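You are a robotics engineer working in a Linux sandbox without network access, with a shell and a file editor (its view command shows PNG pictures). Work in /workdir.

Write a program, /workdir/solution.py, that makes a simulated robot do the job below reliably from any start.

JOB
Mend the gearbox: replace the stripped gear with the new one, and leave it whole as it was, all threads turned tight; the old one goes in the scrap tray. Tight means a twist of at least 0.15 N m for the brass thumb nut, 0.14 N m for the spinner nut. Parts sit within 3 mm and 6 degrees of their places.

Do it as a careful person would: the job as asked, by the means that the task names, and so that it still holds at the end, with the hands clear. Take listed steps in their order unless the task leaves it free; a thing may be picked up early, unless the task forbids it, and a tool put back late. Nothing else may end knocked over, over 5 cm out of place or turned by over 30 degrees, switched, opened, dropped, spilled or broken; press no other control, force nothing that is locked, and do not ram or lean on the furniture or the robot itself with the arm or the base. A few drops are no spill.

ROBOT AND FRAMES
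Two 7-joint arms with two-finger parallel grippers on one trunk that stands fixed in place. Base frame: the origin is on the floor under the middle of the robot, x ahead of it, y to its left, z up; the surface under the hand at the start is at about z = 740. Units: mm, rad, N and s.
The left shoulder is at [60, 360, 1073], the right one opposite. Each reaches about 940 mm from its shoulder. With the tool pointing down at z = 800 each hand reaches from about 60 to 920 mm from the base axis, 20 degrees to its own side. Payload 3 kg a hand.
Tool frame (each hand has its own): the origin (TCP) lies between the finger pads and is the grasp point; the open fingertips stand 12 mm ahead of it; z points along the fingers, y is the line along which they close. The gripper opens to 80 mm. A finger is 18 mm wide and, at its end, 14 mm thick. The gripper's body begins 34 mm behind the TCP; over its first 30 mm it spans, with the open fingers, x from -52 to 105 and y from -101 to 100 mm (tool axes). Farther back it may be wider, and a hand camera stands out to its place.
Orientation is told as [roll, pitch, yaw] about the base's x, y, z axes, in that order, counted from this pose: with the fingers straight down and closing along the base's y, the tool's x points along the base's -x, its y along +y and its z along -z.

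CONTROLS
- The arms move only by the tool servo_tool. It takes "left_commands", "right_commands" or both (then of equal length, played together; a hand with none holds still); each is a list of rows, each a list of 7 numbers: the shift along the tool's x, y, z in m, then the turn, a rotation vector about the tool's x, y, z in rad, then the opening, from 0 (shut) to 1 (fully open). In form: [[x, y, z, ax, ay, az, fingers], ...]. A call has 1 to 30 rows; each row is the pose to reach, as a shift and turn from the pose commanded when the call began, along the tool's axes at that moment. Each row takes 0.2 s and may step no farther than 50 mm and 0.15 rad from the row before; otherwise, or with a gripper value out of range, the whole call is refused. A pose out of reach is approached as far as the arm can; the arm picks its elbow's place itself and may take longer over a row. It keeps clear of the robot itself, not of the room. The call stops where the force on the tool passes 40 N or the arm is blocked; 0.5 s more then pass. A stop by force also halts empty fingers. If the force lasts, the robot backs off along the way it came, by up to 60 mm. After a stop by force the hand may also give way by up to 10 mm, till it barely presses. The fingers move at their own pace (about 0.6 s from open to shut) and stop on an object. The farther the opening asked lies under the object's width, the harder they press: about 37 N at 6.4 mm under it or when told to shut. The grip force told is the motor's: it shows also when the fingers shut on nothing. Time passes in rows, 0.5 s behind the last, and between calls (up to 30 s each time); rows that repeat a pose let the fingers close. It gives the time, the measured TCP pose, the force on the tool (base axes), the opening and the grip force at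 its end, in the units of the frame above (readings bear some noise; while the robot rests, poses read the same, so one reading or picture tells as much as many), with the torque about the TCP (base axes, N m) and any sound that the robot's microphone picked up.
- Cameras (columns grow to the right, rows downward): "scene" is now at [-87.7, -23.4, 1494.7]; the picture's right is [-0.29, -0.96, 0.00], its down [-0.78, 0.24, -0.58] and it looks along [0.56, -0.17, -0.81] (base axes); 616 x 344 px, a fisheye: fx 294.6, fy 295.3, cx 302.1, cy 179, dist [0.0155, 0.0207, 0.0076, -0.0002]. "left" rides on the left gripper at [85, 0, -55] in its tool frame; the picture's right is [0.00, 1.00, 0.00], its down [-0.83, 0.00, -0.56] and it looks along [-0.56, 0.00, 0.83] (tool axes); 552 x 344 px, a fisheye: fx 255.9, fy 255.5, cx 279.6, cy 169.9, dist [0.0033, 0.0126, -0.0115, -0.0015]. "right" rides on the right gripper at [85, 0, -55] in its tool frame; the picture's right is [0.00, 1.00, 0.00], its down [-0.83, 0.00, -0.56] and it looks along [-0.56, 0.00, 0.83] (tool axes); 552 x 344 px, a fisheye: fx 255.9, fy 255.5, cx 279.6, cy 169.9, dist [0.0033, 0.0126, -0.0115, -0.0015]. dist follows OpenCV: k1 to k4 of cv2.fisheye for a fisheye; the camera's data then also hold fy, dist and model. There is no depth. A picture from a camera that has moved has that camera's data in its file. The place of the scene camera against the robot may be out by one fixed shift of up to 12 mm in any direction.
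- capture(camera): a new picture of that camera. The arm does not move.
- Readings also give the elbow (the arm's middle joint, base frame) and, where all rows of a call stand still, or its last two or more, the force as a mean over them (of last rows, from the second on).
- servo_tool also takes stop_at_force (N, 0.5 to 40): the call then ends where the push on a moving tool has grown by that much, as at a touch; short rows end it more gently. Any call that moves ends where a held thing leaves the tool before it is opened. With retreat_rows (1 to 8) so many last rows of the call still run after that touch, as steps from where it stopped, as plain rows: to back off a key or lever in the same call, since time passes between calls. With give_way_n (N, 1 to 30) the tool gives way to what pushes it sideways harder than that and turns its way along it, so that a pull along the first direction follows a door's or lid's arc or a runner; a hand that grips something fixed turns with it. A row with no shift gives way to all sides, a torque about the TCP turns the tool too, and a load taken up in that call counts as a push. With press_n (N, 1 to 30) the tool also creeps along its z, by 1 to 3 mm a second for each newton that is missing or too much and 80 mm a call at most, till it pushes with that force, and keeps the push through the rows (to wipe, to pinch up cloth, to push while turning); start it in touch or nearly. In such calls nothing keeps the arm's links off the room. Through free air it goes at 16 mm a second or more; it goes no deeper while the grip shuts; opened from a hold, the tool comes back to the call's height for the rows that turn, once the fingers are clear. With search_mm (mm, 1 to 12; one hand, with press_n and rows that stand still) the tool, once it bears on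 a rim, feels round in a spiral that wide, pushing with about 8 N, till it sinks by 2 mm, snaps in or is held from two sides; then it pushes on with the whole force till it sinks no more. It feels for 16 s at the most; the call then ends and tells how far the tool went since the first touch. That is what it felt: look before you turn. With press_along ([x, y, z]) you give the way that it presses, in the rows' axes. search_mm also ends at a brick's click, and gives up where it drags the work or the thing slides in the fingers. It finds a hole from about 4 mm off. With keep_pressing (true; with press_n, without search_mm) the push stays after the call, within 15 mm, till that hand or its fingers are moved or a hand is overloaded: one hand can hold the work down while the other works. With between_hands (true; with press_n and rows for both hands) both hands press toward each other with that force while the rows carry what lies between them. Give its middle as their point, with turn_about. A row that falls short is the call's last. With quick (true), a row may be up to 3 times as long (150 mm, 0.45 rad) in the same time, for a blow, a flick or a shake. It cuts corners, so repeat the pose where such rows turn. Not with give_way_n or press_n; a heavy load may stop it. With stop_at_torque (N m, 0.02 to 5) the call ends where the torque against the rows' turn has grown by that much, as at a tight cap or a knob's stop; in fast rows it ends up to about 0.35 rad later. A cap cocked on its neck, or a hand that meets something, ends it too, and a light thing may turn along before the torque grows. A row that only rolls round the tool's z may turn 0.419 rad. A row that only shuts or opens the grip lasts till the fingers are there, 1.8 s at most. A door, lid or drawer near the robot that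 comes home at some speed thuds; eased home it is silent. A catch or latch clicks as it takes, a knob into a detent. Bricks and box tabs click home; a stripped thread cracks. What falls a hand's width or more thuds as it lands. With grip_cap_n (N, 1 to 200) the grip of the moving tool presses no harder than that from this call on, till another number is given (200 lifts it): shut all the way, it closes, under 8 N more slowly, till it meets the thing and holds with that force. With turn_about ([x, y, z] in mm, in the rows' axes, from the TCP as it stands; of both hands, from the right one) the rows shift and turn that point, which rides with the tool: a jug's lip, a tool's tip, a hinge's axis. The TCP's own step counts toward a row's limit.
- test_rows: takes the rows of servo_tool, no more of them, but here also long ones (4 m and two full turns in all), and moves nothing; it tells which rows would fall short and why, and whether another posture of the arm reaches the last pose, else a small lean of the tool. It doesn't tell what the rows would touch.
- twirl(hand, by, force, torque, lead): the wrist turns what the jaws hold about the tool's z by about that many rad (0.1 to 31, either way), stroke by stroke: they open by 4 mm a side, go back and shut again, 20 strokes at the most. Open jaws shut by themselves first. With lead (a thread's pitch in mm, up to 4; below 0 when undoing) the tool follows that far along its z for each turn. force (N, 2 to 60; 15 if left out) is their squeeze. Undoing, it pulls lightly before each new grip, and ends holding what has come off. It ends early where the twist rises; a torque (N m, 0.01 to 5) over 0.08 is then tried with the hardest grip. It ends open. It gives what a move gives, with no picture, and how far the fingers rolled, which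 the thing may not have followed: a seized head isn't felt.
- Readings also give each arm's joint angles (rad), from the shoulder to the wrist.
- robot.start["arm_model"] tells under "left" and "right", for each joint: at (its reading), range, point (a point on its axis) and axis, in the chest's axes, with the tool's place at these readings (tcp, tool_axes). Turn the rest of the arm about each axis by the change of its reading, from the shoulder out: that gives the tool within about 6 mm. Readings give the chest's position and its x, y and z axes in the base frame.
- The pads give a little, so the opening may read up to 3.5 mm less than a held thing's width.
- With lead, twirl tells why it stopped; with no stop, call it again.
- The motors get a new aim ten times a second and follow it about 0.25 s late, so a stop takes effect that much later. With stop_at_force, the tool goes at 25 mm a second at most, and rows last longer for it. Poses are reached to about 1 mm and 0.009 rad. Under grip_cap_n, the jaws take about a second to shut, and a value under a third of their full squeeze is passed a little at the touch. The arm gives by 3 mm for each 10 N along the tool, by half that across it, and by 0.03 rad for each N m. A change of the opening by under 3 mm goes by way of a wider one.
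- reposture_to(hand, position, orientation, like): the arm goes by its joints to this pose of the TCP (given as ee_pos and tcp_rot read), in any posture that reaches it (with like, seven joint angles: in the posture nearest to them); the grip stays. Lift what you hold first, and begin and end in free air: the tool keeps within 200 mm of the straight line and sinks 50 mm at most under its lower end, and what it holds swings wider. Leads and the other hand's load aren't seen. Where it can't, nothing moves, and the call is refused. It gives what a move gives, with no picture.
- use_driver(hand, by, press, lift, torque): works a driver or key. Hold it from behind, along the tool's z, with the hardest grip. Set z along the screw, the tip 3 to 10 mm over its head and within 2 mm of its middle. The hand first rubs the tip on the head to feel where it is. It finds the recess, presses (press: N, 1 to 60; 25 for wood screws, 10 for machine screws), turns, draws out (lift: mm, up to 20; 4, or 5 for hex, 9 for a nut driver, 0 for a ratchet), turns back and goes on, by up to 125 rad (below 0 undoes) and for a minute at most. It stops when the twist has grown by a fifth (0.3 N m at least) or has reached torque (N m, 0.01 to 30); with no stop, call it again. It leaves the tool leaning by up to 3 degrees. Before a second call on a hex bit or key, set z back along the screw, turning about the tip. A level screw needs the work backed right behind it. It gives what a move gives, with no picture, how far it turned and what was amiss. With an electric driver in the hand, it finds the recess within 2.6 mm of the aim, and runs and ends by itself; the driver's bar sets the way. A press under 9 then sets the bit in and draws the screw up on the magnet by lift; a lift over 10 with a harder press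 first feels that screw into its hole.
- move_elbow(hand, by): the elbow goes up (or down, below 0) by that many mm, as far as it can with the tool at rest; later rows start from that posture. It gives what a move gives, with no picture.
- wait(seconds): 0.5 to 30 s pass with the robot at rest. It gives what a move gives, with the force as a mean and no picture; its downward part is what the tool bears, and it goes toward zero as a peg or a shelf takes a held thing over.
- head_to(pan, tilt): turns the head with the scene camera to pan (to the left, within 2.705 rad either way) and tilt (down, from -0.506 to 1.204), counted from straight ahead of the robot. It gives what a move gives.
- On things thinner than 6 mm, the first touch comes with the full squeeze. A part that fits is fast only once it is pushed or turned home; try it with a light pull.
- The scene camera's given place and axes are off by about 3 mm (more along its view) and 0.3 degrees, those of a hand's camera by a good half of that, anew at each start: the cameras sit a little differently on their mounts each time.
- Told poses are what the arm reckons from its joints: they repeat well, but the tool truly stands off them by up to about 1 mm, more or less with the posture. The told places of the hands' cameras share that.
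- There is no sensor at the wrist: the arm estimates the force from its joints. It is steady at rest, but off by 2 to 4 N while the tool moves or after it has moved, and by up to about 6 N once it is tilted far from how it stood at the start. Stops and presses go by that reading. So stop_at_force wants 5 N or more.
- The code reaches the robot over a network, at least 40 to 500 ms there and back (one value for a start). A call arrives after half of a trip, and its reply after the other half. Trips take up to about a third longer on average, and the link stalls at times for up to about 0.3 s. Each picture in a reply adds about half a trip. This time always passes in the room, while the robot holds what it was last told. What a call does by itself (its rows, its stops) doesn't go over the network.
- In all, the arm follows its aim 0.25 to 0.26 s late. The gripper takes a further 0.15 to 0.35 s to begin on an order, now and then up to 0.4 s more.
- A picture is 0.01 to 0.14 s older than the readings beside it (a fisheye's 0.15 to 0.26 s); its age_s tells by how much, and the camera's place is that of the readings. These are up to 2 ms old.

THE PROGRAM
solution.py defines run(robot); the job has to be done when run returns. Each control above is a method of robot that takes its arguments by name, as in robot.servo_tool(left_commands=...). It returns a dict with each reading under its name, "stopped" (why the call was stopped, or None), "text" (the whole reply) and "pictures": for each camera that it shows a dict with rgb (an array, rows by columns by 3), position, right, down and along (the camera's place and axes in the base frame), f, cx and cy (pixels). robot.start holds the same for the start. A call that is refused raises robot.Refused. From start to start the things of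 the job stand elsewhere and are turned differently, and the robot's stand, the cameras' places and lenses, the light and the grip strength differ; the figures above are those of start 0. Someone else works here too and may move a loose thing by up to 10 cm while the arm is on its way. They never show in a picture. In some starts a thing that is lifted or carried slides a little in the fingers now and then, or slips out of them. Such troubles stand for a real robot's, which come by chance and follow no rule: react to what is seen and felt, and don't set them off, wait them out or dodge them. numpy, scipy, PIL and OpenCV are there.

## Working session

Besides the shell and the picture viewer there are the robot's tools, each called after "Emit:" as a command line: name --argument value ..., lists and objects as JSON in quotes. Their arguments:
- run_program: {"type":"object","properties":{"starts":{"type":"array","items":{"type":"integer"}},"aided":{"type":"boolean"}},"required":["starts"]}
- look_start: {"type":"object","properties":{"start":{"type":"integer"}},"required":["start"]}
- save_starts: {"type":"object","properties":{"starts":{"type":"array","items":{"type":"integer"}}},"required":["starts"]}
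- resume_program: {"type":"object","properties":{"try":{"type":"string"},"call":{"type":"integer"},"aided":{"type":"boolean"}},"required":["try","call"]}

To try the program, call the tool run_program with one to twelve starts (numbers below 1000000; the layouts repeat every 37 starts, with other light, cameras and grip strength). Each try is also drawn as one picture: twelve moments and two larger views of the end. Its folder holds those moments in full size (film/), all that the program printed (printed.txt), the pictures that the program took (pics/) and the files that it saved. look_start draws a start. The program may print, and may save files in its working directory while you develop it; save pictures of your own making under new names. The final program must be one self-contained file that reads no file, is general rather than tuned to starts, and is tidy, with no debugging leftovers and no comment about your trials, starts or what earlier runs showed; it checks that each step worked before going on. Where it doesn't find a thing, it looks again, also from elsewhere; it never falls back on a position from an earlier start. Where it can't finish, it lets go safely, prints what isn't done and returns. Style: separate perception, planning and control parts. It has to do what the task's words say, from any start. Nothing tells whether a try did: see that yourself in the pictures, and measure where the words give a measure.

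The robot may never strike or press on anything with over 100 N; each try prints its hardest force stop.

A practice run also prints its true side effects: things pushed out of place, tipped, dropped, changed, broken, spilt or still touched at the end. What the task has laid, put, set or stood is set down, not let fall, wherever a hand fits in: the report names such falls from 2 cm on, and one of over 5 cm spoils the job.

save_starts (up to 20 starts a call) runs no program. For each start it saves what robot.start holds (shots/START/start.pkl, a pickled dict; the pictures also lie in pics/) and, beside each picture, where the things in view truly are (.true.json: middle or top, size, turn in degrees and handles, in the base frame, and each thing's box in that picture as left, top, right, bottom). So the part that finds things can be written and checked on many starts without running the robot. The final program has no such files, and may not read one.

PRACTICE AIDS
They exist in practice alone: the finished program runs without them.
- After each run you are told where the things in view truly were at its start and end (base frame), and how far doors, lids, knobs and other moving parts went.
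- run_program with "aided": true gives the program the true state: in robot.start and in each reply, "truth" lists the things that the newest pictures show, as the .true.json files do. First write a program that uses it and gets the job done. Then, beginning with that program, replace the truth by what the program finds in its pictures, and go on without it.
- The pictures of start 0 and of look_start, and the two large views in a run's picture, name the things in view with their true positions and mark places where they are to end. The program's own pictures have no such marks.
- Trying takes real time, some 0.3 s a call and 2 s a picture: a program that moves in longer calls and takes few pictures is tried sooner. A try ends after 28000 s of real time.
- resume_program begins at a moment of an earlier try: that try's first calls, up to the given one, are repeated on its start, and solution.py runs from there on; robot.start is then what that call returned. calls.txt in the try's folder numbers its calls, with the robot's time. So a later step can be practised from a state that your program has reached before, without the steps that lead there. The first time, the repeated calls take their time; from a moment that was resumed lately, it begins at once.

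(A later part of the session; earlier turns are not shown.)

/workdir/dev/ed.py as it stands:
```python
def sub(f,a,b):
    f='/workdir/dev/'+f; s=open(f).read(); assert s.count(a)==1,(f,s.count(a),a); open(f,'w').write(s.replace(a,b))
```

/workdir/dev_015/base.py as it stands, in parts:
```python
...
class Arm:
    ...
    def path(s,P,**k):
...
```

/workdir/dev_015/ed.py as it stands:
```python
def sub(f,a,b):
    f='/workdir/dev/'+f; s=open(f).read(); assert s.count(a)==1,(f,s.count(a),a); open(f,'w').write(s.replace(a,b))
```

```bash
cd /workdir && cat dev/p_plan.py dev/p_ctrl.py
```

```text
# ----------------------------------------------------------------------------------------
# Planning
# ----------------------------------------------------------------------------------------

TRAVEL_HEIGHT = SHAFT_TOP + NEW_GEAR.grip + 14
CARRY_HEIGHT = TABLE + NEW_GEAR.height + 3
PORCH = 135.0
FINGER_ROOM = 14.0
HIGHER_GRIP = 5.5
ARM_LENGTH = 712.0
TILTS = np.radians([0, *(sign * tilt for tilt in (10, 14, 17, 20, 25, 30, 35) for sign in (-1, 1)), -37, 45, 52, 56])
BOARD_SLOTS = {SPINNER: (-102, 0), NUTS[0]: (-104, 60), NUTS[1]: (-104, -60),
               PROPELLER: (-40, 0), GUARD: (17, 22)}


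@dataclass(frozen=True)
class Arm:
    """What an arm can reach. Its side is 1 for the left one and -1 for the right one."""
    side: int
    shoulder: tuple

    def azimuth(self, xy):
        return float(np.arctan2(xy[1] - self.shoulder[1], xy[0] - self.shoulder[0]))

    def yaw_range(self, xy, outward=3.2):
        """The yaws at a place that keep the last joint off its limits."""
        return sorted(self.azimuth(xy) + self.side * np.array([-outward, 1.5]))

    def nearest_yaw(self, xy, yaw, period=2 * np.pi):
        """Of the yaws that come to the same, the one that suits the wrist best."""
        middle = np.mean(self.yaw_range(xy))
        return float(middle + wrap(yaw - middle, period))

    def easy_yaw(self, thing):
        """The yaw that suits the wrist for looking at the thing or gripping it."""
        if thing.kind.round or not thing.kind.width:
            return self.azimuth(thing.pos)
        return self.nearest_yaw(thing.pos, thing.yaw, np.pi)

    def reaches(self, pose):
        """Leaning far towards the shoulder does not count, as it brings the wrist down."""
        along = pose.axes[:, 2]
        back = pose.pos - 207 * along - self.shoulder
        low, high = self.yaw_range(pose.pos, outward=2.4 if pose.pitch > 0.7 else 3.2)
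        return (low <= pose.yaw <= high
                and np.hypot(back @ along, np.linalg.norm(np.cross(back, along)) - 88) < ARM_LENGTH)

    def turning_place(self, start, end):
        """Where the hand can turn from the one pose's attitude to the other's."""
        place = min(start.pos, end.pos, key=lambda pos: distance(pos, self.shoulder))[:2]
        if start.pitch or end.pitch:
            free_reach = ARM_LENGTH - 100 * max(abs(start.pitch), abs(end.pitch)) ** 2
            return place - max(0.0, distance(place, self.shoulder) - free_reach) * heading(self.azimuth(place))
        return place

    def lookout(self, forward=0.0, outward=0.0):
        """A high pose from which the camera overlooks the bench."""
        return Pose(np.add(self.shoulder, (570 + forward, self.side * (outward - 140), 55)))

    def rest(self):
        """A pose out of the other arm's way."""
        return self.lookout(-160, 260)


@dataclass(frozen=True)
class Hold:
    """A way to hold a part. To centre it, the hand grips it twice, crosswise."""
    arm: Arm
    pitch: float = 0.0
    centred: bool = False
    backwards: bool = False

    @property
    def sweep(self):
        return -self.arm.side * QUARTER * self.centred

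    def serves_as(self, other):
        return replace(self, centred=self.centred and other.centred) == other

    def righting(self, lean):
        """The hold for setting the part down with as much of its lean taken out as can be."""
        pitch = np.clip(self.pitch + (lean if self.backwards else -lean), min(TILTS), max(TILTS))
        return replace(self, pitch=float(pitch), centred=False)


def shell(ranges):
    """Points on the surface of a box."""
    points = box(*(np.linspace(low, high, int(abs(high - low) / 8) + 2) for low, high in ranges))
    return points[((points == points.min(axis=0)) | (points == points.max(axis=0))).any(axis=1)]


@lru_cache
def hand_points(opening):
    return np.vstack([shell(ranges) for ranges in finger_boxes(opening) + BODY_BOXES])


class Terrain:
    """The heights of all that stands on the bench; the leaflets lean back from their foot."""

    def __init__(self, things, leaflets):
        depth = np.maximum.accumulate(leaflets, axis=1).cumsum(axis=1) * BENCH.cell
        self.heights = TABLE + np.minimum(LEAFLET_SLOPE * depth, LEAFLET_HEIGHT)
        for piece in pieces_of(things):
            top = fill_hull(BENCH.blank(), BENCH.cells(piece)) * piece[:, 2].max()
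            self.heights = np.maximum(self.heights, top)
        self.padded = maximum_filter(self.heights, 3)

    def settled(self, thing, spread=0.7):
        """The thing at the height of what lies under its foot."""
        foot = thing.pos + spread * (thing.pieces[0] - thing.pos)
        support = self.heights[fill_hull(BENCH.blank(), BENCH.cells(foot)) > 0].max(initial=TABLE)
        return replace(thing, pos=at(thing.pos, support))

    def lowest(self, pose, opening, margin=0.0):
        """The lowest TCP height at which the hand, so placed and turned, is still clear."""
        points = hand_points(opening) @ pose.axes.T
        places = [pose.pos + at(margin * heading(k * QUARTER), 0) for k in range(4 if margin else 1)]
        return max((BENCH.read(self.padded, place + points) - points[:, 2]).max() for place in places)


def grip_pose(thing, yaw, pitch=0.0):
    pose = Pose(thing.pos + at(thing.kind.offset * heading(yaw), thing.kind.grip), yaw, pitch)
    return pose.shifted(-thing.kind.depth * pose.axes[:, 2])


def plan_grip(hold, thing, terrain):
    """The pose with the most room for gripping or setting down the thing in this way, or None."""
    arm = hold.arm
    if thing.kind.round:
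        yaws = arm.easy_yaw(thing) + np.radians(sorted(range(-180, 181, 10), key=abs))
    else:
        yaws = [arm.nearest_yaw(thing.pos, thing.yaw + np.pi * hold.backwards)]

    def raise_needed(pose, margin):
        return 1 - pose.pos[2] + max(terrain.lowest(pose.turned(turn), thing.kind.width + FINGER_ROOM, margin)
                                     for turn in np.linspace(0, hold.sweep, 7 if hold.sweep else 1))

    poses = [grip_pose(thing, yaw, hold.pitch) for yaw in yaws]
    poses = [pose for pose in poses if arm.reaches(pose) and arm.reaches(pose.turned(hold.sweep))
             and raise_needed(pose, 0) < HIGHER_GRIP]
    for allowed, margin, pose in product((1.5, HIGHER_GRIP), (12, 6, 0), poses):
        higher = raise_needed(pose, margin)
        if higher < allowed:
            return pose.shifted(max(higher, 0) * UP)
    return None


def plan_hold(holds, thing, terrain):
    """The first of the holds that can be had; for a toppled thing, the one that rights it most."""
    for hold in sorted(holds, key=lambda hold: -round(abs(hold.righting(thing.kind.lean).pitch - hold.pitch), 3)):
        if plan_grip(hold, thing, terrain):
            return hold
    raise Lost(f"neither hand can get at the {thing.kind.name}")


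def plan_carry(arm, load, start, goal, stand, terrain):
    """Poses that take the load to above the goal, low enough that a slip does no harm.

    The gearbox is left and approached from the front, the shortest way across it.
    """
    pivot = stand.point(0, PORCH)
    if (min(distance(start.pos, stand.pos), distance(goal.pos, stand.pos)) > PORCH - 5
            or distance(pivot, arm.shoulder) > ARM_LENGTH):
        pivot = arm.turning_place(start, goal)
    path = [start]
    for corner in (start.over(pivot), goal.over(pivot), goal):
        path += path[-1].line_to(corner.at_height(start.pos[2]), step=30)
    corners = np.vstack(load.kind.pieces)
    bulk = load.thing.pos + spun(shell(zip(corners.min(axis=0), corners.max(axis=0))), load.thing.yaw)
    points = np.vstack([hand_points(load.kind.width), load.pose.to_tool(bulk)])
    floor = np.maximum(maximum_filter(terrain.heights, footprint=disc(5)) + 8, CARRY_HEIGHT)
    needs = []
    for pose in path:
        placed = pose.to_base(points)
        needs.append(pose.pos[2] + (BENCH.read(floor, placed) - placed[:, 2]).max())
    heights = maximum_filter(needs, 3)
    first = start.at_height(max(heights[0], start.pos[2]))
    return [first, first] + [pose.at_height(z) for pose, z in zip(path[1:], heights[1:])]


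def plan_slot(hold, part, board, terrain):
    """The part as it will lie on the parts board, or None. The board's free end faces the robot."""
    board = replace(board, yaw=wrap(board.yaw, np.pi))
    place = board.point(*BOARD_SLOTS[part])
    slot = Thing(part, place, hold.arm.nearest_yaw(place, board.yaw + QUARTER, np.pi))
    slot = Terrain([board], BENCH.blank()).settled(slot)
    is_free = terrain.settled(slot, spread=1.2).pos[2] <= slot.pos[2]
    return slot if is_free and plan_grip(hold, slot, terrain) else None


def plan_tray_place(hold, part, tray, terrain):
    """The part as it will stand in the tray when held in this way, or None."""
    for along, across in product((0, -26, 26), (0, -13, 13)):
        thing = Thing(part, tray.point(along, across, up=4))
        if plan_grip(hold, thing, terrain):
            return thing
    return None


def in_tray(thing, tray):
    along, across, _ = np.abs(spun(thing.pos - tray.pos, -tray.yaw))
    return along < 48 and across < 33


def free_room(mat, terrain):
    """How far it is from each place on the bench to anything but bare mat."""
    bare = (mat & (terrain.heights <= TABLE)).astype(np.uint8)
    return cv2.distanceTransform(bare, cv2.DIST_L2, 5) * BENCH.cell


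def plan_free_place(part, holds, near, mat, terrain):
    """The part as it will stand on the bare mat at a place that suits all the holds."""
    places, room = BENCH.points(TABLE)[::5, ::5], free_room(mat, terrain)[::5, ::5] - part.radius
    costs = np.linalg.norm(places - at(near, TABLE), axis=-1) - 6 * np.minimum(room, 50)
    yaws = [0.0] if part.round else np.radians(range(-90, 270, 45))
    for place, yaw in product(places[room > 12][costs[room > 12].argsort()], yaws):
        thing = Thing(part, place, yaw)
        if all(distance(place, hold.arm.shoulder) < ARM_LENGTH + 50 and plan_grip(hold, thing, terrain)
               for hold in holds):
            return thing
    raise Trouble(f"there is no free place for the {part.name}")


def plan_look(arm, pose, terrain):
    """The nearest upright pose that the arm reaches and that is clear of the terrain."""
    pose = replace(pose, pitch=0.0)
    for _ in range(60):
        pose = replace(pose, yaw=float(np.clip(pose.yaw, *arm.yaw_range(pose.pos))))
        raised = pose.at_height(max(pose.pos[2], terrain.lowest(pose, FULL_OPENING, 12) + 15))
        if arm.reaches(raised):
            return raised
        pose = pose.shifted(at(-10 * heading(arm.azimuth(pose.pos)), 0))
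    return arm.lookout()


def viewpoints(arm, thing, terrain):
    """Poses to look for the thing from, each with how far from its last place to search."""
    above = Pose(at(thing.pos, TRAVEL_HEIGHT), arm.easy_yaw(thing))
    yield plan_look(arm, above, terrain), 130
    crosswise = above.turned(arm.side * (QUARTER if arm.side * above.yaw < -0.8 else -QUARTER))
    yield plan_look(arm, crosswise, terrain), 130
    for k, turn in product(range(4), (0, -arm.side * np.pi)):
        around = above.shifted(at(140 * heading(k * QUARTER), 50))
        yield plan_look(arm, replace(around, yaw=arm.azimuth(around.pos) + turn), terrain), 300
    yield arm.lookout(), 600


def slant_viewpoints(arm, thing, terrain):
    """Poses close to the thing that show it slantwise from three sides."""
    height = min(2 * thing.kind.radius + 45, 130)
    for turn in (1.2, -0.9, -3.0):
        yaw = arm.azimuth(thing.pos) + arm.side * turn
        yield plan_look(arm, Pose(thing.pos + at((47 - 0.85 * height) * heading(yaw), height), yaw), terrain)


# ----------------------------------------------------------------------------------------
# Control
# ----------------------------------------------------------------------------------------

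MAX_STEPS = 29
PRESS = 1.5     # the arm gives by 0.3 mm a newton, so aiming this far too low presses with 5 N


class Hand:
    """One arm with its gripper and camera. It keeps the commanded pose and the last readings."""

    def __init__(self, robot, name):
        self.robot, self.name = robot, name
        shoulder = np.add(robot.start["chest position"], robot.start["arm_model"][name]["point"][0])
        self.arm = Arm(1 if name == "left" else -1, tuple(shoulder))
        self.read(robot.start)
        self.adopt_reading()
        self.opening = min(self.width, FULL_OPENING)
        self.camera = self.load = None

    def read(self, reply):
        self.pos = np.array(reply[self.name + "_ee_pos"], float)
        self.rot = np.array(reply[self.name + "_tcp_rot"], float)
        self.width = reply[self.name + "_gripper_width"]
        self.stopped = reply["stopped"] or ""

    def adopt_reading(self):
        _, pitch, yaw = self.rot
        self.aim = Pose(self.pos, self.arm.nearest_yaw(self.pos, yaw), pitch if abs(pitch) > 0.02 else 0.0)
        self.drifted = None

    def look(self):
        picture = self.robot.capture(camera=self.name)["pictures"][self.name]
        self.camera = self.camera or Camera(picture, self.width)
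        hiding = [self.aim.to_base(box(*ranges)) for ranges in finger_boxes(self.width)]
        return self.camera.view(picture, hiding + (self.load.pieces(self.aim) if self.load else []))

    def note_drift(self):
        """Rows are relative, so small errors add up. In free air the readings show them."""
        measured = Rotation.from_euler("xyz", self.rot).as_matrix() @ TOOL_DOWN
        turn = Rotation.from_matrix(measured @ self.aim.axes.T).as_rotvec()
        self.drifted = (self.aim.pos + self.pos) / 2, Rotation.from_rotvec(turn / 2).as_matrix() @ self.aim.axes

    def rows(self, steps):
        """The steps as rows of a call, led by one that takes out any drift."""
        origin, axes = self.drifted or (self.aim.pos, self.aim.axes)
        rows, turn = [], np.zeros(3)
        for pose, opening in [(self.aim, self.opening)] * bool(self.drifted) + steps:
            nearest = Rotation.from_matrix(axes.T @ pose.axes).as_rotvec()
            angle = max(np.linalg.norm(nearest), 1e-9)
            turn = min((nearest * (1 + 2 * np.pi * k / angle) for k in (0, -1, 1)),
                       key=lambda option: np.linalg.norm(option - turn))
            shift = axes.T @ (pose.pos - origin) / 1000
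            rows.append([float(v) for v in (*shift, *turn, opening / FULL_OPENING)])
        return rows

    def play(self, steps, **options):
        """Go through the steps, each a pose and an opening; tells whether they ran to their end."""
        for first in range(0, len(steps), MAX_STEPS):
            self.servo(steps[first:first + MAX_STEPS], **options)
            if self.stopped:
                return False
        return True

    def servo(self, steps, **options):
        self.read(self.robot.servo_tool(**{self.name + "_commands": self.rows(steps)}, **options))
        (self.aim, self.opening), self.drifted = steps[-1], None
        touched = "stop_at_force" in options and "force" in self.stopped
        if touched:
            self.aim = self.aim.at_height(self.pos[2])
        if np.linalg.norm(self.pos - self.aim.pos) > 8 or abs(wrap(self.rot[2] - self.aim.yaw)) > 0.06:
            self.stopped, touched = self.stopped or "it fell short", False
        if self.stopped and not touched:
            self.adopt_reading()
        if self.load:
            self.check_load()

    def check_load(self):
        stopped, load = self.stopped, self.load
        if "left the tool" in stopped:
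            self.read(self.robot.wait(seconds=1))
            self.stopped = stopped
        if self.width < load.kind.width - 6:
            self.release(load.kind)
            raise Slipped(Thing(load.kind.part, at(self.pos, TABLE), load.yaw(self.aim)))

    def follow(self, poses, opening=None, step=40.0):
        """Go from pose to pose along straight lines."""
        opening = self.opening if opening is None else opening
        steps = [(pose, opening) for start, end in zip([self.aim, *poses], poses)
                 for pose in start.line_to(end, step)]
        if not self.play(steps):
            trouble = Mishap if "left the tool" in self.stopped else Trouble
            raise trouble(f"the {self.name} hand was stopped: {self.stopped}")

    def move(self, pose, opening=None, step=40.0):
        self.follow([pose], opening, step)

    def fly(self, poses, opening=None, step=40.0):
        """Follow the poses through free air."""
        self.follow(poses, opening, step)
        self.note_drift()

    def travel(self, pose, opening=None):
        """Go to the pose over the top of all that stands on the bench."""
        start, goal = (end.at_height(max(end.pos[2], TRAVEL_HEIGHT)) for end in (self.aim, pose))
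        if distance(start.pos, goal.pos) > 1 or (start.yaw, start.pitch) != (goal.yaw, goal.pitch):
            if self.aim.pos[2] < TRAVEL_HEIGHT - 1:
                self.fly([start], step=30)
            if start.pitch or goal.pitch:
                pivot = self.arm.turning_place(start, goal)
                self.fly([start.over(pivot), goal.over(pivot)], opening)
            self.fly([goal], opening)
        if np.linalg.norm(self.aim.pos - pose.pos) > 0.01 or opening not in (None, self.opening):
            self.fly([pose], opening, step=30)

    def sink(self, z, step, force):
        """Sink towards the height z until the force is felt; tells whether it got there."""
        steps = [(pose, self.opening) for pose in self.aim.line_to(self.aim.at_height(z), step)]
        return self.play(steps, stop_at_force=force)

    def feel_down(self, z, slow_from=None):
        """Sink towards the height z; tells whether something was met on the way.

        The force estimate is noisy, so a stop counts only if a second push gains nothing.
        """
        if slow_from is not None and self.aim.pos[2] > slow_from:
            self.sink(slow_from, step=5, force=9)
        for _ in range(8):
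            if self.sink(z, step=2.5, force=6):
                if self.pos[2] < z + 1.2:
                    return False
                break
            stop = self.pos[2]
            self.move(self.aim.at_height(stop - PRESS - 0.3))
            if self.pos[2] > stop - 0.7:
                break
        self.move(self.aim.at_height(self.pos[2]))
        return True

    def spans(self, part):
        return part.width - 3.5 < self.width < part.width + 1.5

    def grip(self, part, pose=None):
        """Shut on the part; given a pose close by, open a little and go there first."""
        self.load, steps = None, []
        if pose:
            steps = [(p, part.width + 9) for p in [self.aim, *self.aim.line_to(pose), pose]]
        self.play(steps + [(pose or self.aim, 0.0)])
        if not self.spans(part):
            self.play([(self.aim, 0.0)] * 3)
        if self.stopped or not self.spans(part):
            self.release(part)
            raise Missed(f"the fingers did not close on the {part.name}")

    def release(self, part):
        self.load = None
        self.play([(self.aim, part.width + FINGER_ROOM)])

    def twirl(self, part, torque):
        """Turn the nut on a little; tells whether the twist rose to the torque."""
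        self.read(self.robot.twirl(hand=self.name, by=2, force=60, torque=torque, lead=part.pitch))
        self.adopt_reading()
        self.opening = self.width
        return "rose to the torque" in self.stopped
```

```bash
cd /workdir && sed -n 1,420p dev/p_job.py
```

```text
# ----------------------------------------------------------------------------------------
# The job
# ----------------------------------------------------------------------------------------

ATTEMPTS = 8
LANDING_LEVELS = (TABLE + 7, DECK, NUT.seat)
NUDGES = [np.zeros(2)] + [size * heading(k * QUARTER + size) for size in (0.9, 1.8) for k in range(4)]


class Bench:
    """What is known of the bench, and the looking that keeps it up to date."""

    def __init__(self, hands):
        self.hands = hands
        self.things = {}
        self.doubtful = set()       # parts that may have fallen or toppled
        self.mat = self.table = self.leaflets = BENCH.blank() > 0

    def note(self, thing):
        self.things[thing.kind.part] = thing
        return thing

    def terrain(self, without=None):
        return Terrain([thing for kind, thing in self.things.items() if kind is not without], self.leaflets)

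    def others(self, sought):
        """The things that may hide the sought one or pass for it."""
        return [thing for kind, thing in self.things.items() if kind is not sought
                and (kind.width or kind is STAND or (kind, sought) == (TRAY, GUARD))]

    def use(self, arm):
        """The hand of this arm, with the other one out of its way."""
        for hand in self.hands:
            if hand.arm != arm:
                hand.travel(hand.arm.rest())
        return next(hand for hand in self.hands if hand.arm == arm)

    def survey(self):
        """Find the gearbox, the tray, the new gear and the parts board from high up."""
        views, found, sought = [], {}, (TRAY, GUARD, NEW_GEAR, BOARD)
        for shift in ((0, 0), (-130, 0), (30, 130), (-60, 260)):
            for hand in self.hands:
                hand.travel(hand.arm.lookout(*shift), FULL_OPENING)
                views.append(hand.look())
            for kind in [kind for kind in sought if kind not in found]:
                guess = Thing(kind, at((700, 0), GUARD.seat if kind is GUARD else TABLE))
                likeness, thing = best(view.find(guess, 750, found.values()) for view in views)
                if likeness > GOOD_LIKENESS:
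                    found[kind] = thing
            if len(found) == len(sought):
                break
        for kind in (TRAY, GUARD, NEW_GEAR):
            if kind not in found:
                raise Lost(f"the {kind.name} is nowhere to be seen")
        self.things = found
        self.note_gearbox(found[GUARD])
        self.mat = find_mat(views)
        self.leaflets = find_leaflets(views, self.mat, self.things.values())
        self.table = (hull_of(self.mat) > 0) & (Terrain([], self.leaflets).heights <= TABLE)

    def note_gearbox(self, guard):
        """Note the whole gearbox from where its guard is. Its y points to the robot."""
        stand = self.note(Thing(STAND, at(guard.pos, TABLE), QUARTER + wrap(guard.yaw - QUARTER, np.pi)))
        for part in (*STRIP_ORDER, OLD_GEAR):
            self.note(seated(part, stand))

    def measure_gearbox(self, hand):
        """Place the gearbox by its guard, seen slantwise from where the propeller does not hide it."""
        stand = self.things[STAND]
        for back, height in ((115, 210), (90, 195), (140, 250)):
            hand.travel(Pose(stand.point(0, back, height), stand.yaw - QUARTER), FULL_OPENING)
            likeness, guard = hand.look().find(self.things[GUARD], 25)
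            if likeness > GOOD_LIKENESS:
                return self.note_gearbox(guard)
        raise Trouble("the gearbox cannot be made out from close by")

    def spot(self, view, kind, reach):
        """Look for the thing, upright, in the view and note its place; tells whether it was there."""
        last = self.things[kind]
        likeness, thing = view.find(last, reach, self.others(kind))
        if likeness < GOOD_LIKENESS:
            return False
        if kind.width:
            if distance(thing.pos, last.pos) > 8:
                for support in {BOARD, TRAY} & self.things.keys():
                    self.spot(view, support, 130)
            settled = self.terrain(without=kind).settled(thing)
            if settled.pos[2] != thing.pos[2]:
                _, thing = view.find(settled, 30, self.others(kind))
        self.note(view.centred_on_holes(thing) if kind.holes else thing)
        return True

    def track_down(self, hand, view, part, reach, unchecked):
        """Take a close look at whatever in the view might be the part; tells whether it was found."""
        last, terrain = self.things[part], self.terrain(without=part)
        matches = []
        for z in LANDING_LEVELS:
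            allowed = unchecked & (np.abs(terrain.heights - z) < 13)
            for _ in range(4 if z < DECK else 1):
                matches.append(view.find(Thing(part, at(last.pos, z), last.yaw), reach, self.others(part), allowed))
                allowed &= ~BENCH.within(1.5 * part.radius, matches[-1][1].pos)
        for likeness, guess in sorted(matches, key=lambda match: -match[0]):
            if likeness > FAINT_LIKENESS:
                if self.examine(hand, terrain.settled(guess, spread=0.1), terrain):
                    return True
                unchecked &= ~BENCH.within(12, guess.pos)
        return False

    def examine(self, hand, guess, terrain):
        """Look at the part from three sides and note how it lies; tells whether it was there."""
        views, others = [], self.others(guess.kind)
        for pose in slant_viewpoints(hand.arm, guess, terrain):
            hand.travel(pose, FULL_OPENING)
            views.append(hand.look())
        likeness, thing = recognise(views, guess, others)
        support = terrain.settled(thing, spread=0.3).pos
        if support[2] != guess.pos[2]:
            likeness, thing = recognise(views, replace(guess, pos=support), others)
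        if likeness < FAIR_LIKENESS:
            return False
        self.note(thing)
        if thing.kind.lean:
            self.doubtful.add(guess.kind)
        else:
            self.doubtful.discard(guess.kind)
        return True

    def locate(self, hand, kind):
        """Find the thing where it was last known or around there."""
        unchecked = self.table.copy()
        for pose, reach in viewpoints(hand.arm, self.things[kind], self.terrain(without=kind)):
            hand.travel(pose, None if hand.load else FULL_OPENING)
            view = hand.look()
            if (kind not in self.doubtful and self.spot(view, kind, reach)
                    or kind.width and self.track_down(hand, view, kind, reach + 130, unchecked)):
                return self.things[kind]
        raise Lost(f"the {kind.name} is nowhere to be seen")

    def is_in_place(self, hand, kind):
        """Whether the hand's camera sees the thing where it was."""
        last = self.things[kind]
        likeness, thing = hand.look().find(last, 15, self.others(kind))
        return likeness > GOOD_LIKENESS and distance(thing.point(60), last.point(60)) < 8

    def free_place(self, hand, part, holds, near):
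        """A place on the mat for the part that suits the holds, checked by a look from above."""
        terrain = self.terrain()
        for _ in range(6):
            thing = plan_free_place(part, holds, near, self.mat, terrain)
            above = Pose(at(thing.pos, TRAVEL_HEIGHT), hand.arm.azimuth(thing.pos))
            hand.travel(plan_look(hand.arm, above, terrain))
            view = hand.look()
            self.mat &= find_mat([view]) | ~(view.on_bench(view.seen) & BENCH.within(150, thing.pos))
            if BENCH.read(free_room(self.mat, terrain), thing.pos) > part.radius + 6:
                return thing
        raise Trouble(f"there is no free place for the {part.name}")

    def take_up(self, hand, thing):
        """Count the thing as held from now on."""
        hand.load = Load(thing, hand.aim.at_height(hand.pos[2]))
        del self.things[thing.kind.part]

    def carry(self, hand, goal):
        """Take what the hand holds to above the goal."""
        hand.fly(plan_carry(hand.arm, hand.load, hand.aim, goal, self.things[STAND], self.terrain()), step=35)


class Gearbox:
    """Where the parts sit in the gearbox, and how a hand gets them off and on."""

    def __init__(self, hand, bench):
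        self.hand, self.bench = hand, bench
        self.stand, self.studs = bench.things[STAND], {}
        self.mounted = {*STRIP_ORDER, OLD_GEAR}

    def seat(self, part):
        """The part at its place, by what the hand has felt of the shaft and the studs."""
        thing = seated(part, self.stand)
        xy, yaw = self.studs.get(part, thing.pos[:2]), thing.yaw
        if part is GUARD and len(self.studs) == 2:
            span = self.studs[NUTS[0]] - self.studs[NUTS[1]]
            xy, yaw = np.mean([xy, *self.studs.values()], axis=0), np.arctan2(span[1], span[0])
        thing = Thing(part, at(xy, part.seat), yaw)
        return replace(thing, yaw=self.hand.arm.easy_yaw(thing))

    def seat_pose(self, part):
        thing = self.seat(part)
        return grip_pose(thing, thing.yaw)

    def mount(self, part):
        self.mounted.add(part)
        self.bench.note(self.seat(part))

    def stroke(self, part, xy):
        """The yaws between which the wrist works a nut, and how far the nut travels meanwhile."""
        low, high = self.hand.arm.yaw_range(xy, outward=3.0)
        return low, high, part.pitch * (high - low) / (2 * np.pi)

    def close_on(self, part, pose):
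        hand = self.hand
        hand.travel(pose.at_height(max(pose.pos[2], part.seat + part.height) + 28), part.width + FINGER_ROOM)
        if hand.feel_down(pose.pos[2], slow_from=pose.pos[2] + 3) and hand.pos[2] > pose.pos[2] + 3:
            raise Missed(f"something is in the way of the {part.name}")
        hand.grip(part)

    def detach(self, part):
        """Get the part into the fingers and free of its thread or nearly off the shaft."""
        hand, pose = self.hand, self.seat_pose(part)
        if part.pitch:
            self.unscrew(part, pose)
        else:
            self.close_on(part, pose)
        underside = hand.pos[2] - part.grip + 1 if part.pitch else part.seat
        self.mounted.discard(part)
        self.bench.take_up(hand, Thing(part, at(self.seat(part).pos, underside), hand.aim.yaw))
        if not part.pitch:
            hand.move(hand.aim.over(hand.pos).at_height(SHAFT_TOP + hand.load.hang(hand.aim) - 6), step=6)

    def unscrew(self, part, pose):
        """Undo the nut stroke by stroke, until it follows a light pull."""
        hand, z = self.hand, pose.pos[2]
        low, high, lead = self.stroke(part, pose.pos)
        self.close_on(part, replace(pose, yaw=low + QUARTER))
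        hand.grip(part, Pose(at(hand.pos, z), low))
        hand.move(hand.aim.over(hand.pos))
        centres = []
        for _ in range(int(part.thread / lead) + 10):
            centres.append(hand.pos[:2])
            start = hand.pos[2]
            end = Pose(at(np.mean(centres[-4:], axis=0), start + lead), high)
            hand.follow([end, end.shifted(3 * UP)])
            if hand.pos[2] > start + lead + 1.8:
                break
            centres.append(hand.pos[:2])
            z += hand.pos[2] - start
            hand.grip(part, Pose(at(end.pos, z), low))
        else:
            hand.release(part)
            raise Trouble(f"the {part.name} does not come off")
        if len(centres) > 6 and part is SPINNER:
            self.stand = replace(self.stand, pos=at(np.mean(centres, axis=0), TABLE))
        elif len(centres) > 6:
            self.studs[part] = np.mean(centres, axis=0)

    def attach(self, part):
        """Put the part in the fingers onto its place and see that it is home."""
        pose = self.seat_pose(part).at_height(part.seat + self.hand.load.hang(self.hand.aim))
        if part.pitch:
            self.start_thread(part, pose)
            self.screw_home(part)
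        else:
            self.slide_on(part, pose)
        self.press_home(part)

    def slide_on(self, part, pose):
        """Lower the part over the shaft, jiggling it wherever it catches."""
        hand, home, jiggles = self.hand, pose.pos[2], 0
        self.bench.carry(hand, pose)
        for attempt, nudge in enumerate(NUDGES[1:] + NUDGES):
            hand.feel_down(home - 4)
            height = hand.pos[2] - home
            jiggles += height < 11
            if height < 1.5 or jiggles > 4:
                hand.release(part)
                return self.mount(part)
            if height < 11:
                turn = (0.07 if part.round else 0.012) * (-1) ** attempt * (1 + attempt // 2 % 2)
                pressed = hand.aim.shifted(-2.5 * UP)
                hand.follow([pressed.turned(share * turn) for share in (0, 0.5, 1, 1, part.round)])
                hand.move(hand.aim.at_height(hand.pos[2] + 1))
            else:
                hand.move(hand.aim.shifted(2 * UP))
                hand.move(hand.aim.over(pose.pos[:2] + nudge))
        hand.move(hand.aim.over(pose.pos).at_height(SHAFT_TOP + home - part.seat + 3), step=6)
        raise Mishap(f"the {part.name} does not go over the shaft")

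    def press_home(self, part):
        """Press lightly on the part's top, which also tells how high it sits."""
        hand = self.hand
        touch = part.seat + part.height + FINGERTIP
        hand.move(hand.aim.at_height(touch + 14), step=15)
        hand.move(hand.aim, opening=0 if part.pitch else 10)
        if not hand.feel_down(touch - 5) or abs(hand.pos[2] - touch) > 2.5:
            raise Mishap(f"the {part.name} does not sit on its seat")

    def start_thread(self, part, pose):
        """Set the nut on its thread and turn it until it withstands a light pull."""
        hand, mouth = self.hand, pose.pos[2] + part.thread
        low, high, lead = self.stroke(part, pose.pos)
        self.bench.carry(hand, replace(pose, yaw=high))
        for nudge in NUDGES[:5]:
            if nudge.any():
                hand.move(Pose(at(pose.pos[:2] + nudge, hand.aim.pos[2]), high))
            hand.feel_down(mouth - 4)
            hand.move(hand.aim.shifted(-PRESS * UP))
            hand.move(replace(hand.aim, yaw=low).shifted(-lead * UP))
            turned = hand.pos[2]
            hand.move(hand.aim.at_height(turned + 3))
            if hand.pos[2] < turned + 1.5:
                return self.mount(part)
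        raise Mishap(f"the {part.name} does not take the thread")

    def screw_home(self, part):
        """Turn until the pads slip on the nut, then have the wrist confirm the twist."""
        hand, seat, stalls = self.hand, self.seat_pose(part), 0
        low, high, lead = self.stroke(part, seat.pos)
        for stroke in range(1, int(part.thread / lead) + 10):
            pose = seat.shifted(max(part.thread - stroke * lead, 0) * UP)
            hand.grip(part, replace(pose, yaw=high))
            start = hand.pos[2]
            # Aimed a little high, the hand sinks only while the thread draws it down.
            hand.move(replace(pose, yaw=low).at_height(start + 0.6))
            stalls = stalls + 1 if hand.pos[2] > start else 0
            if stalls >= 2 or stroke * lead > part.thread + 1:
                hand.grip(part, replace(pose, yaw=(low + high) / 2))
                if hand.twirl(part, part.torque + 0.03):
                    return hand.release(part)
        hand.release(part)
        raise Mishap(f"the {part.name} does not get tight")


class Job:
    """The steps of the repair. Each can be begun anew from wherever its part has got to."""

    def __init__(self, robot):
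        self.hands = [Hand(robot, "left"), Hand(robot, "right")]
        self.bench = Bench(self.hands)
        self.worker = self.gearbox = None
        self.steps = ([(f"take off the {part.name}", self.strip, part) for part in STRIP_ORDER]
                      + [("put the stripped gear in the scrap tray", self.scrap, OLD_GEAR)]
                      + [(f"fit the {part.name}", self.fit, part) for part in BUILD_ORDER]
                      + [("see that the stripped gear is still in the tray", self.keep_scrapped, OLD_GEAR)])

    def mend(self):
        bench = self.bench
        bench.survey()
        self.hands.sort(key=lambda hand: distance(hand.arm.shoulder, bench.things[STAND].pos))
        self.worker = bench.use(self.hands[0].arm)
        if BOARD in bench.things:
            bench.locate(self.worker, BOARD)
        bench.measure_gearbox(self.worker)
        self.gearbox = Gearbox(self.worker, bench)
        while self.steps:
            self.persist(*self.steps[0][1:])
            self.steps.pop(0)

    def persist(self, step, part):
        """Run the step until it has worked."""
        for _ in range(ATTEMPTS):
            try:
                for hand in self.hands:
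                    if hand.load:
                        self.put_away(hand)
                return step(part)
            except Mishap as mishap:
                print(f"{mishap}; trying again")
                self.note_mishap(part, mishap)
        raise Trouble(f"the {part.name} gave trouble {ATTEMPTS} times")

    def note_mishap(self, part, mishap):
        """A part that slipped near the gearbox is felt for on its seat before it is looked for."""
        if isinstance(mishap, Slipped):
            self.bench.note(mishap.thing)
            if distance(mishap.thing.pos, self.gearbox.seat(part).pos) < PORCH + 30:
                self.gearbox.mounted.add(part)
        elif isinstance(mishap, Missed) and part in self.bench.doubtful:
            self.gearbox.mounted.discard(part)
        self.bench.doubtful.add(part)

    def strip(self, part):
        try:
            self.take(part, [Hold(self.worker.arm)])
        except Lost as trouble:
            print(f"{trouble}; leaving it until the gearbox is bare")
        else:
            self.put_away(self.worker)

    def fit(self, part):
        if part in self.gearbox.mounted:
            self.strip(part)
        self.take(part, [Hold(self.worker.arm, centred=part.round)])
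        self.gearbox.attach(part)

    def scrap(self, part):
        bench = self.bench
        tray, terrain = bench.locate(self.nearest_hand(TRAY), TRAY), bench.terrain(without=part)
        wanted = [hold for hold in self.holds() if not hold.backwards and plan_tray_place(hold, part, tray, terrain)]
        if not wanted:
            raise Lost("neither hand reaches into the scrap tray")
        hold = self.take(part, wanted)
        if not self.lay_on(TRAY, hold, plan_tray_place):
            raise Mishap("the scrap tray has been moved out of this hand's reach")
        if not self.is_scrapped(part):
            raise Mishap("the stripped gear stands outside the scrap tray")

    def keep_scrapped(self, part):
        if part in self.bench.doubtful or not self.is_scrapped(part):
            self.scrap(part)

    def is_scrapped(self, part):
        hand = self.nearest_hand(part)
        gear = self.bench.locate(hand, part)
        return in_tray(gear, self.bench.locate(hand, TRAY))

    def holds(self):
        return [Hold(hand.arm, pitch, backwards=backwards)
                for pitch, backwards, hand in product(TILTS, (False, True), self.hands)]

    def nearest_hand(self, kind):
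        """The hand to look for the thing with: the working one, unless the thing is beyond it."""
        place, arm = self.bench.things[kind].pos, self.worker.arm
        if distance(place, arm.shoulder) > ARM_LENGTH + 100:
            arm = min((hand.arm for hand in self.hands), key=lambda arm: distance(place, arm.shoulder))
        return self.bench.use(arm)

    def take(self, part, wanted):
        """Get the part, upright, into one of the wanted holds, if need be by way of places on the mat."""
        bench, mounted = self.bench, self.gearbox.mounted
```

```bash
cd /workdir && sed -n 420,540p dev/p_job.py; cat dev/p_dbg.py; cat dev/build.sh; cat dev/short.py; cat dev/caps.py; cat dev/truth.py; ls; ls runs 2>/dev/null | tail
```

```text
        bench, mounted = self.bench, self.gearbox.mounted
        for _ in range(ATTEMPTS):
            if part in mounted:
                thing, hold = self.gearbox.seat(part), Hold(self.worker.arm, centred=part.round)
            else:
                thing = bench.locate(self.nearest_hand(part), part)
                hold = plan_hold(self.holds() if thing.kind.lean else wanted + self.holds(), thing,
                                 bench.terrain(without=part))
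            hand, lean, upright = bench.use(hold.arm), thing.kind.lean, hold.righting(thing.kind.lean)
            served = None if lean else next((other for other in wanted if hold.serves_as(other)), None)
            place = None if served else bench.free_place(hand, part, [upright, hold, wanted[0]], thing.pos)
            if part in mounted:
                self.gearbox.detach(part)
            elif not self.pick_up(hand, hold, thing):
                continue
            if served:
                return served
            self.set_down(hand, upright, place)
        raise Lost(f"the {part.name} cannot be got into the hand that needs it")

    def pick_up(self, hand, hold, thing):
        """Grip the thing; tells whether it was still there at a last close look."""
        kind, terrain = thing.kind, self.bench.terrain(without=thing.kind.part)
        pose, opening = plan_grip(hold, thing, terrain), kind.width + FINGER_ROOM
        if not hold.pitch and not kind.lean:
            closer = pose.shifted(at((20 - kind.offset) * heading(pose.yaw), 100))
            hand.travel(plan_look(hand.arm, closer, terrain), FULL_OPENING)
            if not self.bench.spot(hand.look(), kind, 130) or distance(self.bench.things[kind].pos, thing.pos) > 8:
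                return False
            thing = self.bench.things[kind]
            pose = plan_grip(hold, thing, terrain) or pose
        above = pose.at_height(max(pose.pos[2], thing.pos[2] + kind.height + FINGERTIP) + 22)
        if hand.aim.pitch == pose.pitch and abs(hand.aim.yaw - pose.yaw) < 0.2 and distance(hand.pos, pose.pos) < 30:
            hand.fly([hand.aim.over(pose.pos)], opening)
            hand.fly([above], step=30)
        else:
            hand.travel(above, opening)
        if hand.feel_down(pose.pos[2], slow_from=pose.pos[2] + 3):
            if hand.pos[2] > pose.pos[2] + 3:
                raise Missed(f"something is in the way of the {kind.name}")
            hand.move(hand.aim.shifted(0.8 * UP))
        hand.grip(kind)
        if hold.centred:
            hand.grip(kind, hand.aim.turned(hold.sweep))
        self.bench.take_up(hand, thing)
        return True

    def hover(self, hand, hold, thing):
        """Carry what the hand holds to above where it is to stand as this thing."""
        pose = plan_grip(hold, thing, self.bench.terrain())
        if pose is None:
            raise Mishap(f"the hand has no room to set the {thing.kind.name} down")
        self.bench.carry(hand, pose)

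    def lower(self, hand, thing):
        """Lower what the hand holds until it rests, and let go."""
        kind = hand.load.kind
        rest = max(thing.pos[2] + hand.load.hang(hand.aim), self.bench.terrain().lowest(hand.aim, kind.width))
        if not hand.feel_down(rest - 20, slow_from=rest + 12) or hand.pos[2] > rest + 11:
            raise Mishap(f"the {kind.name} does not come to rest as it should")
        self.bench.note(replace(thing, yaw=hand.load.yaw(hand.aim)))
        hand.release(kind)

    def set_down(self, hand, hold, thing):
        self.hover(hand, hold, thing)
        self.lower(hand, thing)

    def lay_on(self, support, hold, plan_place):
        """Set the load down at its planned place on the support; tells whether there was one."""
        bench, hand = self.bench, self.bench.use(hold.arm)
        for located in (False, True):
            thing = plan_place(hold, hand.load.kind, bench.things[support], bench.terrain())
            if thing is None:
                return False
            self.hover(hand, hold, thing)
            if located or bench.is_in_place(hand, support):
                break
            bench.locate(hand, support)
        self.lower(hand, thing)
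        return True

    def put_away(self, hand):
        """Lay what the hand holds on the parts board, or else on the mat."""
        load = hand.load
        hold = Hold(hand.arm, hand.aim.pitch, backwards=abs(wrap(load.thing.yaw - load.pose.yaw)) > QUARTER)
        if not (load.kind in BOARD_SLOTS and BOARD in self.bench.things and self.lay_on(BOARD, hold, plan_slot)):
            self.set_down(hand, hold, self.bench.free_place(hand, load.kind.part, [hold], hand.pos))

    def withdraw(self):
        """Set down whatever is still held and take the hands away."""
        for hand in self.hands:
            try:
                if hand.load:
                    self.put_away(hand)
            except Trouble as trouble:
                print(trouble)
                if hand.load and hand.feel_down(TABLE):
                    hand.release(hand.load.kind)
            if not hand.load and hand.opening == 0:
                hand.play([(hand.aim, min(hand.width + FINGER_ROOM, FULL_OPENING))])
            hand.travel(hand.arm.rest())


def run(robot):
    job = Job(robot)
    for stage in (job.mend, job.withdraw):
        try:
            stage()
        except (Trouble, robot.Refused) as trouble:
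            print(f"Stopped: {trouble}.")
    if job.steps:
        print("Not done: " + "; ".join(name for name, _, _ in job.steps) + ".")
    else:
        print("The gearbox is mended and the stripped gear is in the scrap tray.")


import json as _json
np.set_printoptions(precision=2, suppress=True, linewidth=220)
_log = open('log.txt', 'w'); _meta = open('meta.jsonl', 'w'); _last = {}
def LOG(*a):
    _log.write('%7.1f ' % _last.get('time', 0) + ' '.join(map(str, a)) + '\n'); _log.flush()
def TRUTH(name):
    return [t for t in _last.get('truth', []) if name in t['name'] and 'centre' in t]
class Spy:
    def __init__(s, r):
        s._r = r; s.start = r.start; s.Refused = r.Refused; _last.update(r.start); s.n = 0
    def __getattr__(s, name):
        f = getattr(s._r, name)
        def call(**k):
            import sys
            o = f(**k); s.n += 1
            fr = sys._getframe(1); names = []
            while fr and len(names) < 9:
                names.append(fr.f_code.co_name); fr = fr.f_back
            names = [n for n in names if n not in ('play', 'servo', 'try_move', 'move', 'run', '_run', 'persist', 'mend')]
            if 'time' in o: _last.update({a: b for a, b in o.items() if a != 'truth'})
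            if 'truth' in o: _last['truth'] = o['truth']
            h = k.get('hand') or k.get('camera') or ('right' if 'right_commands' in k else 'left')
            if name == 'capture':
                _meta.write(_json.dumps({'n': s.n, 'camera': h, 'by': names, **{a: b for a, b in _last.items() if a.endswith(('ee_pos', 'tcp_rot', 'width')) or a in ('truth', 'time')}}) + '\n'); _meta.flush()
                LOG('#%d' % s.n, 'capture', h, '<'.join(names[:4])); return o
            if name in ('test_rows', 'head_to'):
                LOG('#%d' % s.n, name, o.get('text', '')[:200].replace('\n', '|')); return o
            p = np.array(o[h + '_ee_pos']); near = ''
            if o[h + '_gripper_force'] > 3:
                for t in o.get('truth', []):
                    if 'centre' in t and np.linalg.norm(np.array(t['centre']) - p) < 45 and 'board' not in t['name'] and 'tray' not in t['name']:
                        near += ' {%s %s y%.0f t%s}' % (t['name'].replace('slow flyer ', '').replace('brass thumb ', '')[:8], np.round(np.array(t['centre']) - p, 1), t['yaw'], t['tilt'])
            ex = {a: b for a, b in o.items() if not a.startswith(('left', 'right', 'chest', 'head', 'text', 'truth', 'pictures', 'time')) and b}
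            if 'stopped' in ex: ex['stopped'] = ex['stopped'][:90]
            LOG('#%d' % s.n, '<'.join(names[:3]), h[0], p, o[h + '_tcp_rot'], 'F', o[h + '_wrist_force'], 'Tz', o[h + '_ft_torque'][2], 'w', o[h + '_gripper_width'], 'g%.0f' % o[h + '_gripper_force'],
                'j3 %.1f j7 %.1f' % (o[h + '_joint angles'][2], o[h + '_joint angles'][6]), near, ex or '')
            return o
        return call
_run = run
def run(robot):
    try:
        _run(Spy(robot))
    except Exception:
        import traceback; LOG(traceback.format_exc()); print(traceback.format_exc()[-600:])
#!/bin/sh
cd /workdir
cat dev/p_head.py dev/p_perc.py dev/p_plan.py dev/p_ctrl.py dev/p_job.py > /tmp/final.py
if [ "$1" = dbg ]; then cat /tmp/final.py dev/p_dbg.py > solution.py; else cp /tmp/final.py solution.py; fi
python3 -m py_compile solution.py && python3 -m pyflakes solution.py 2>/dev/null
wc -l solution.py
import sys,re
# short.py log from to : compact view of a log
f=sys.argv[1]; a=float(sys.argv[2]); b=float(sys.argv[3]); pat=sys.argv[4] if len(sys.argv)>4 else ''
for l in open(f):
    try: t=float(l.split()[0])
    except Exception: print(l.rstrip()[:200]); continue
    if a<=t<=b and re.search(pat,l):
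        l=re.sub(r' +',' ',l.strip()); l=re.sub(r'\[(-?0\.\d+), (-?0\.\d+), (-?\d\.\d+)\] F',r'y\3 F',l); l=re.sub(r' Tz \S+','',l); l=re.sub(r'j3 \S+ j7 \S+','',l); l=re.sub(r"\{'stopped': 'stopped in row \d+ \(\w+ hand\): (.{0,30}).*",r'STOP \1',l)
        l=re.sub(r'(\.\d\d)\d+',r'\1',l); l=l.replace('<<module>','').replace('<mend','')
        print(l[:200])
import sys,json,glob,subprocess
# caps.py run t0 t1 cols scale : montage of the pictures taken between two times
d=sys.argv[1]; a,b=map(float,sys.argv[2:4])
F=[f for f in sorted(glob.glob(d+'/pics/*.png'),key=lambda f:int(f.split('/')[-1].split('_')[0])) if '/000' not in f]; M=[json.loads(l) for l in open(d+'/meta.jsonl')]
S=[(f,m) for f,m in zip(F,M) if a<=m['time']<=b]
for f,m in S: print(f.split('/')[-1],m['time'],[(t['name'][-9:],t['centre'],t.get('tilt')) for t in m.get('truth',[]) if 'centre' in t and len(sys.argv)>6 and sys.argv[6] in t['name']])
subprocess.run(['python3','/workdir/dev/mont.py','/workdir/v/a.png',sys.argv[4],sys.argv[5]]+[f for f,m in S])
import json,glob,numpy as np
def truth(i):
    T={}
    for f in sorted(glob.glob(f'/workdir/shots/{i}/pics/*.true.json')):
        d=json.load(open(f)); d=d if isinstance(d,list) else d.get('things',d)
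        for t in d:
            if 'centre' in t: T[(t['name'],tuple(t['centre']))]=t
    return list(T.values())
def named(T,n): return [t for t in T if n in t['name']]
__pycache__
dev
dev_015
dev_old
pics
runs
shots
solution.py
start0
v
015_start17
015_start2
015_start23
015_start26
015_start40
015_start41
015_start43
015_start8
016_start4
017_start12
```

```bash
cd /workdir && python3 - <<'E'
import sys; sys.path.insert(0,'/workdir/dev')
from ed import sub
sub('p_dbg.py', "('play', 'servo', 'try_move', 'move', 'run', '_run', 'persist', 'mend')", "('play', 'servo', 'try_move', 'move', 'follow', 'fly', 'sink', 'run', '_run', 'persist', 'mend')")
sub('p_dbg.py', "len(names) < 9", "len(names) < 12")
E
sh dev/build.sh dbg
```

```text
1560 solution.py
```

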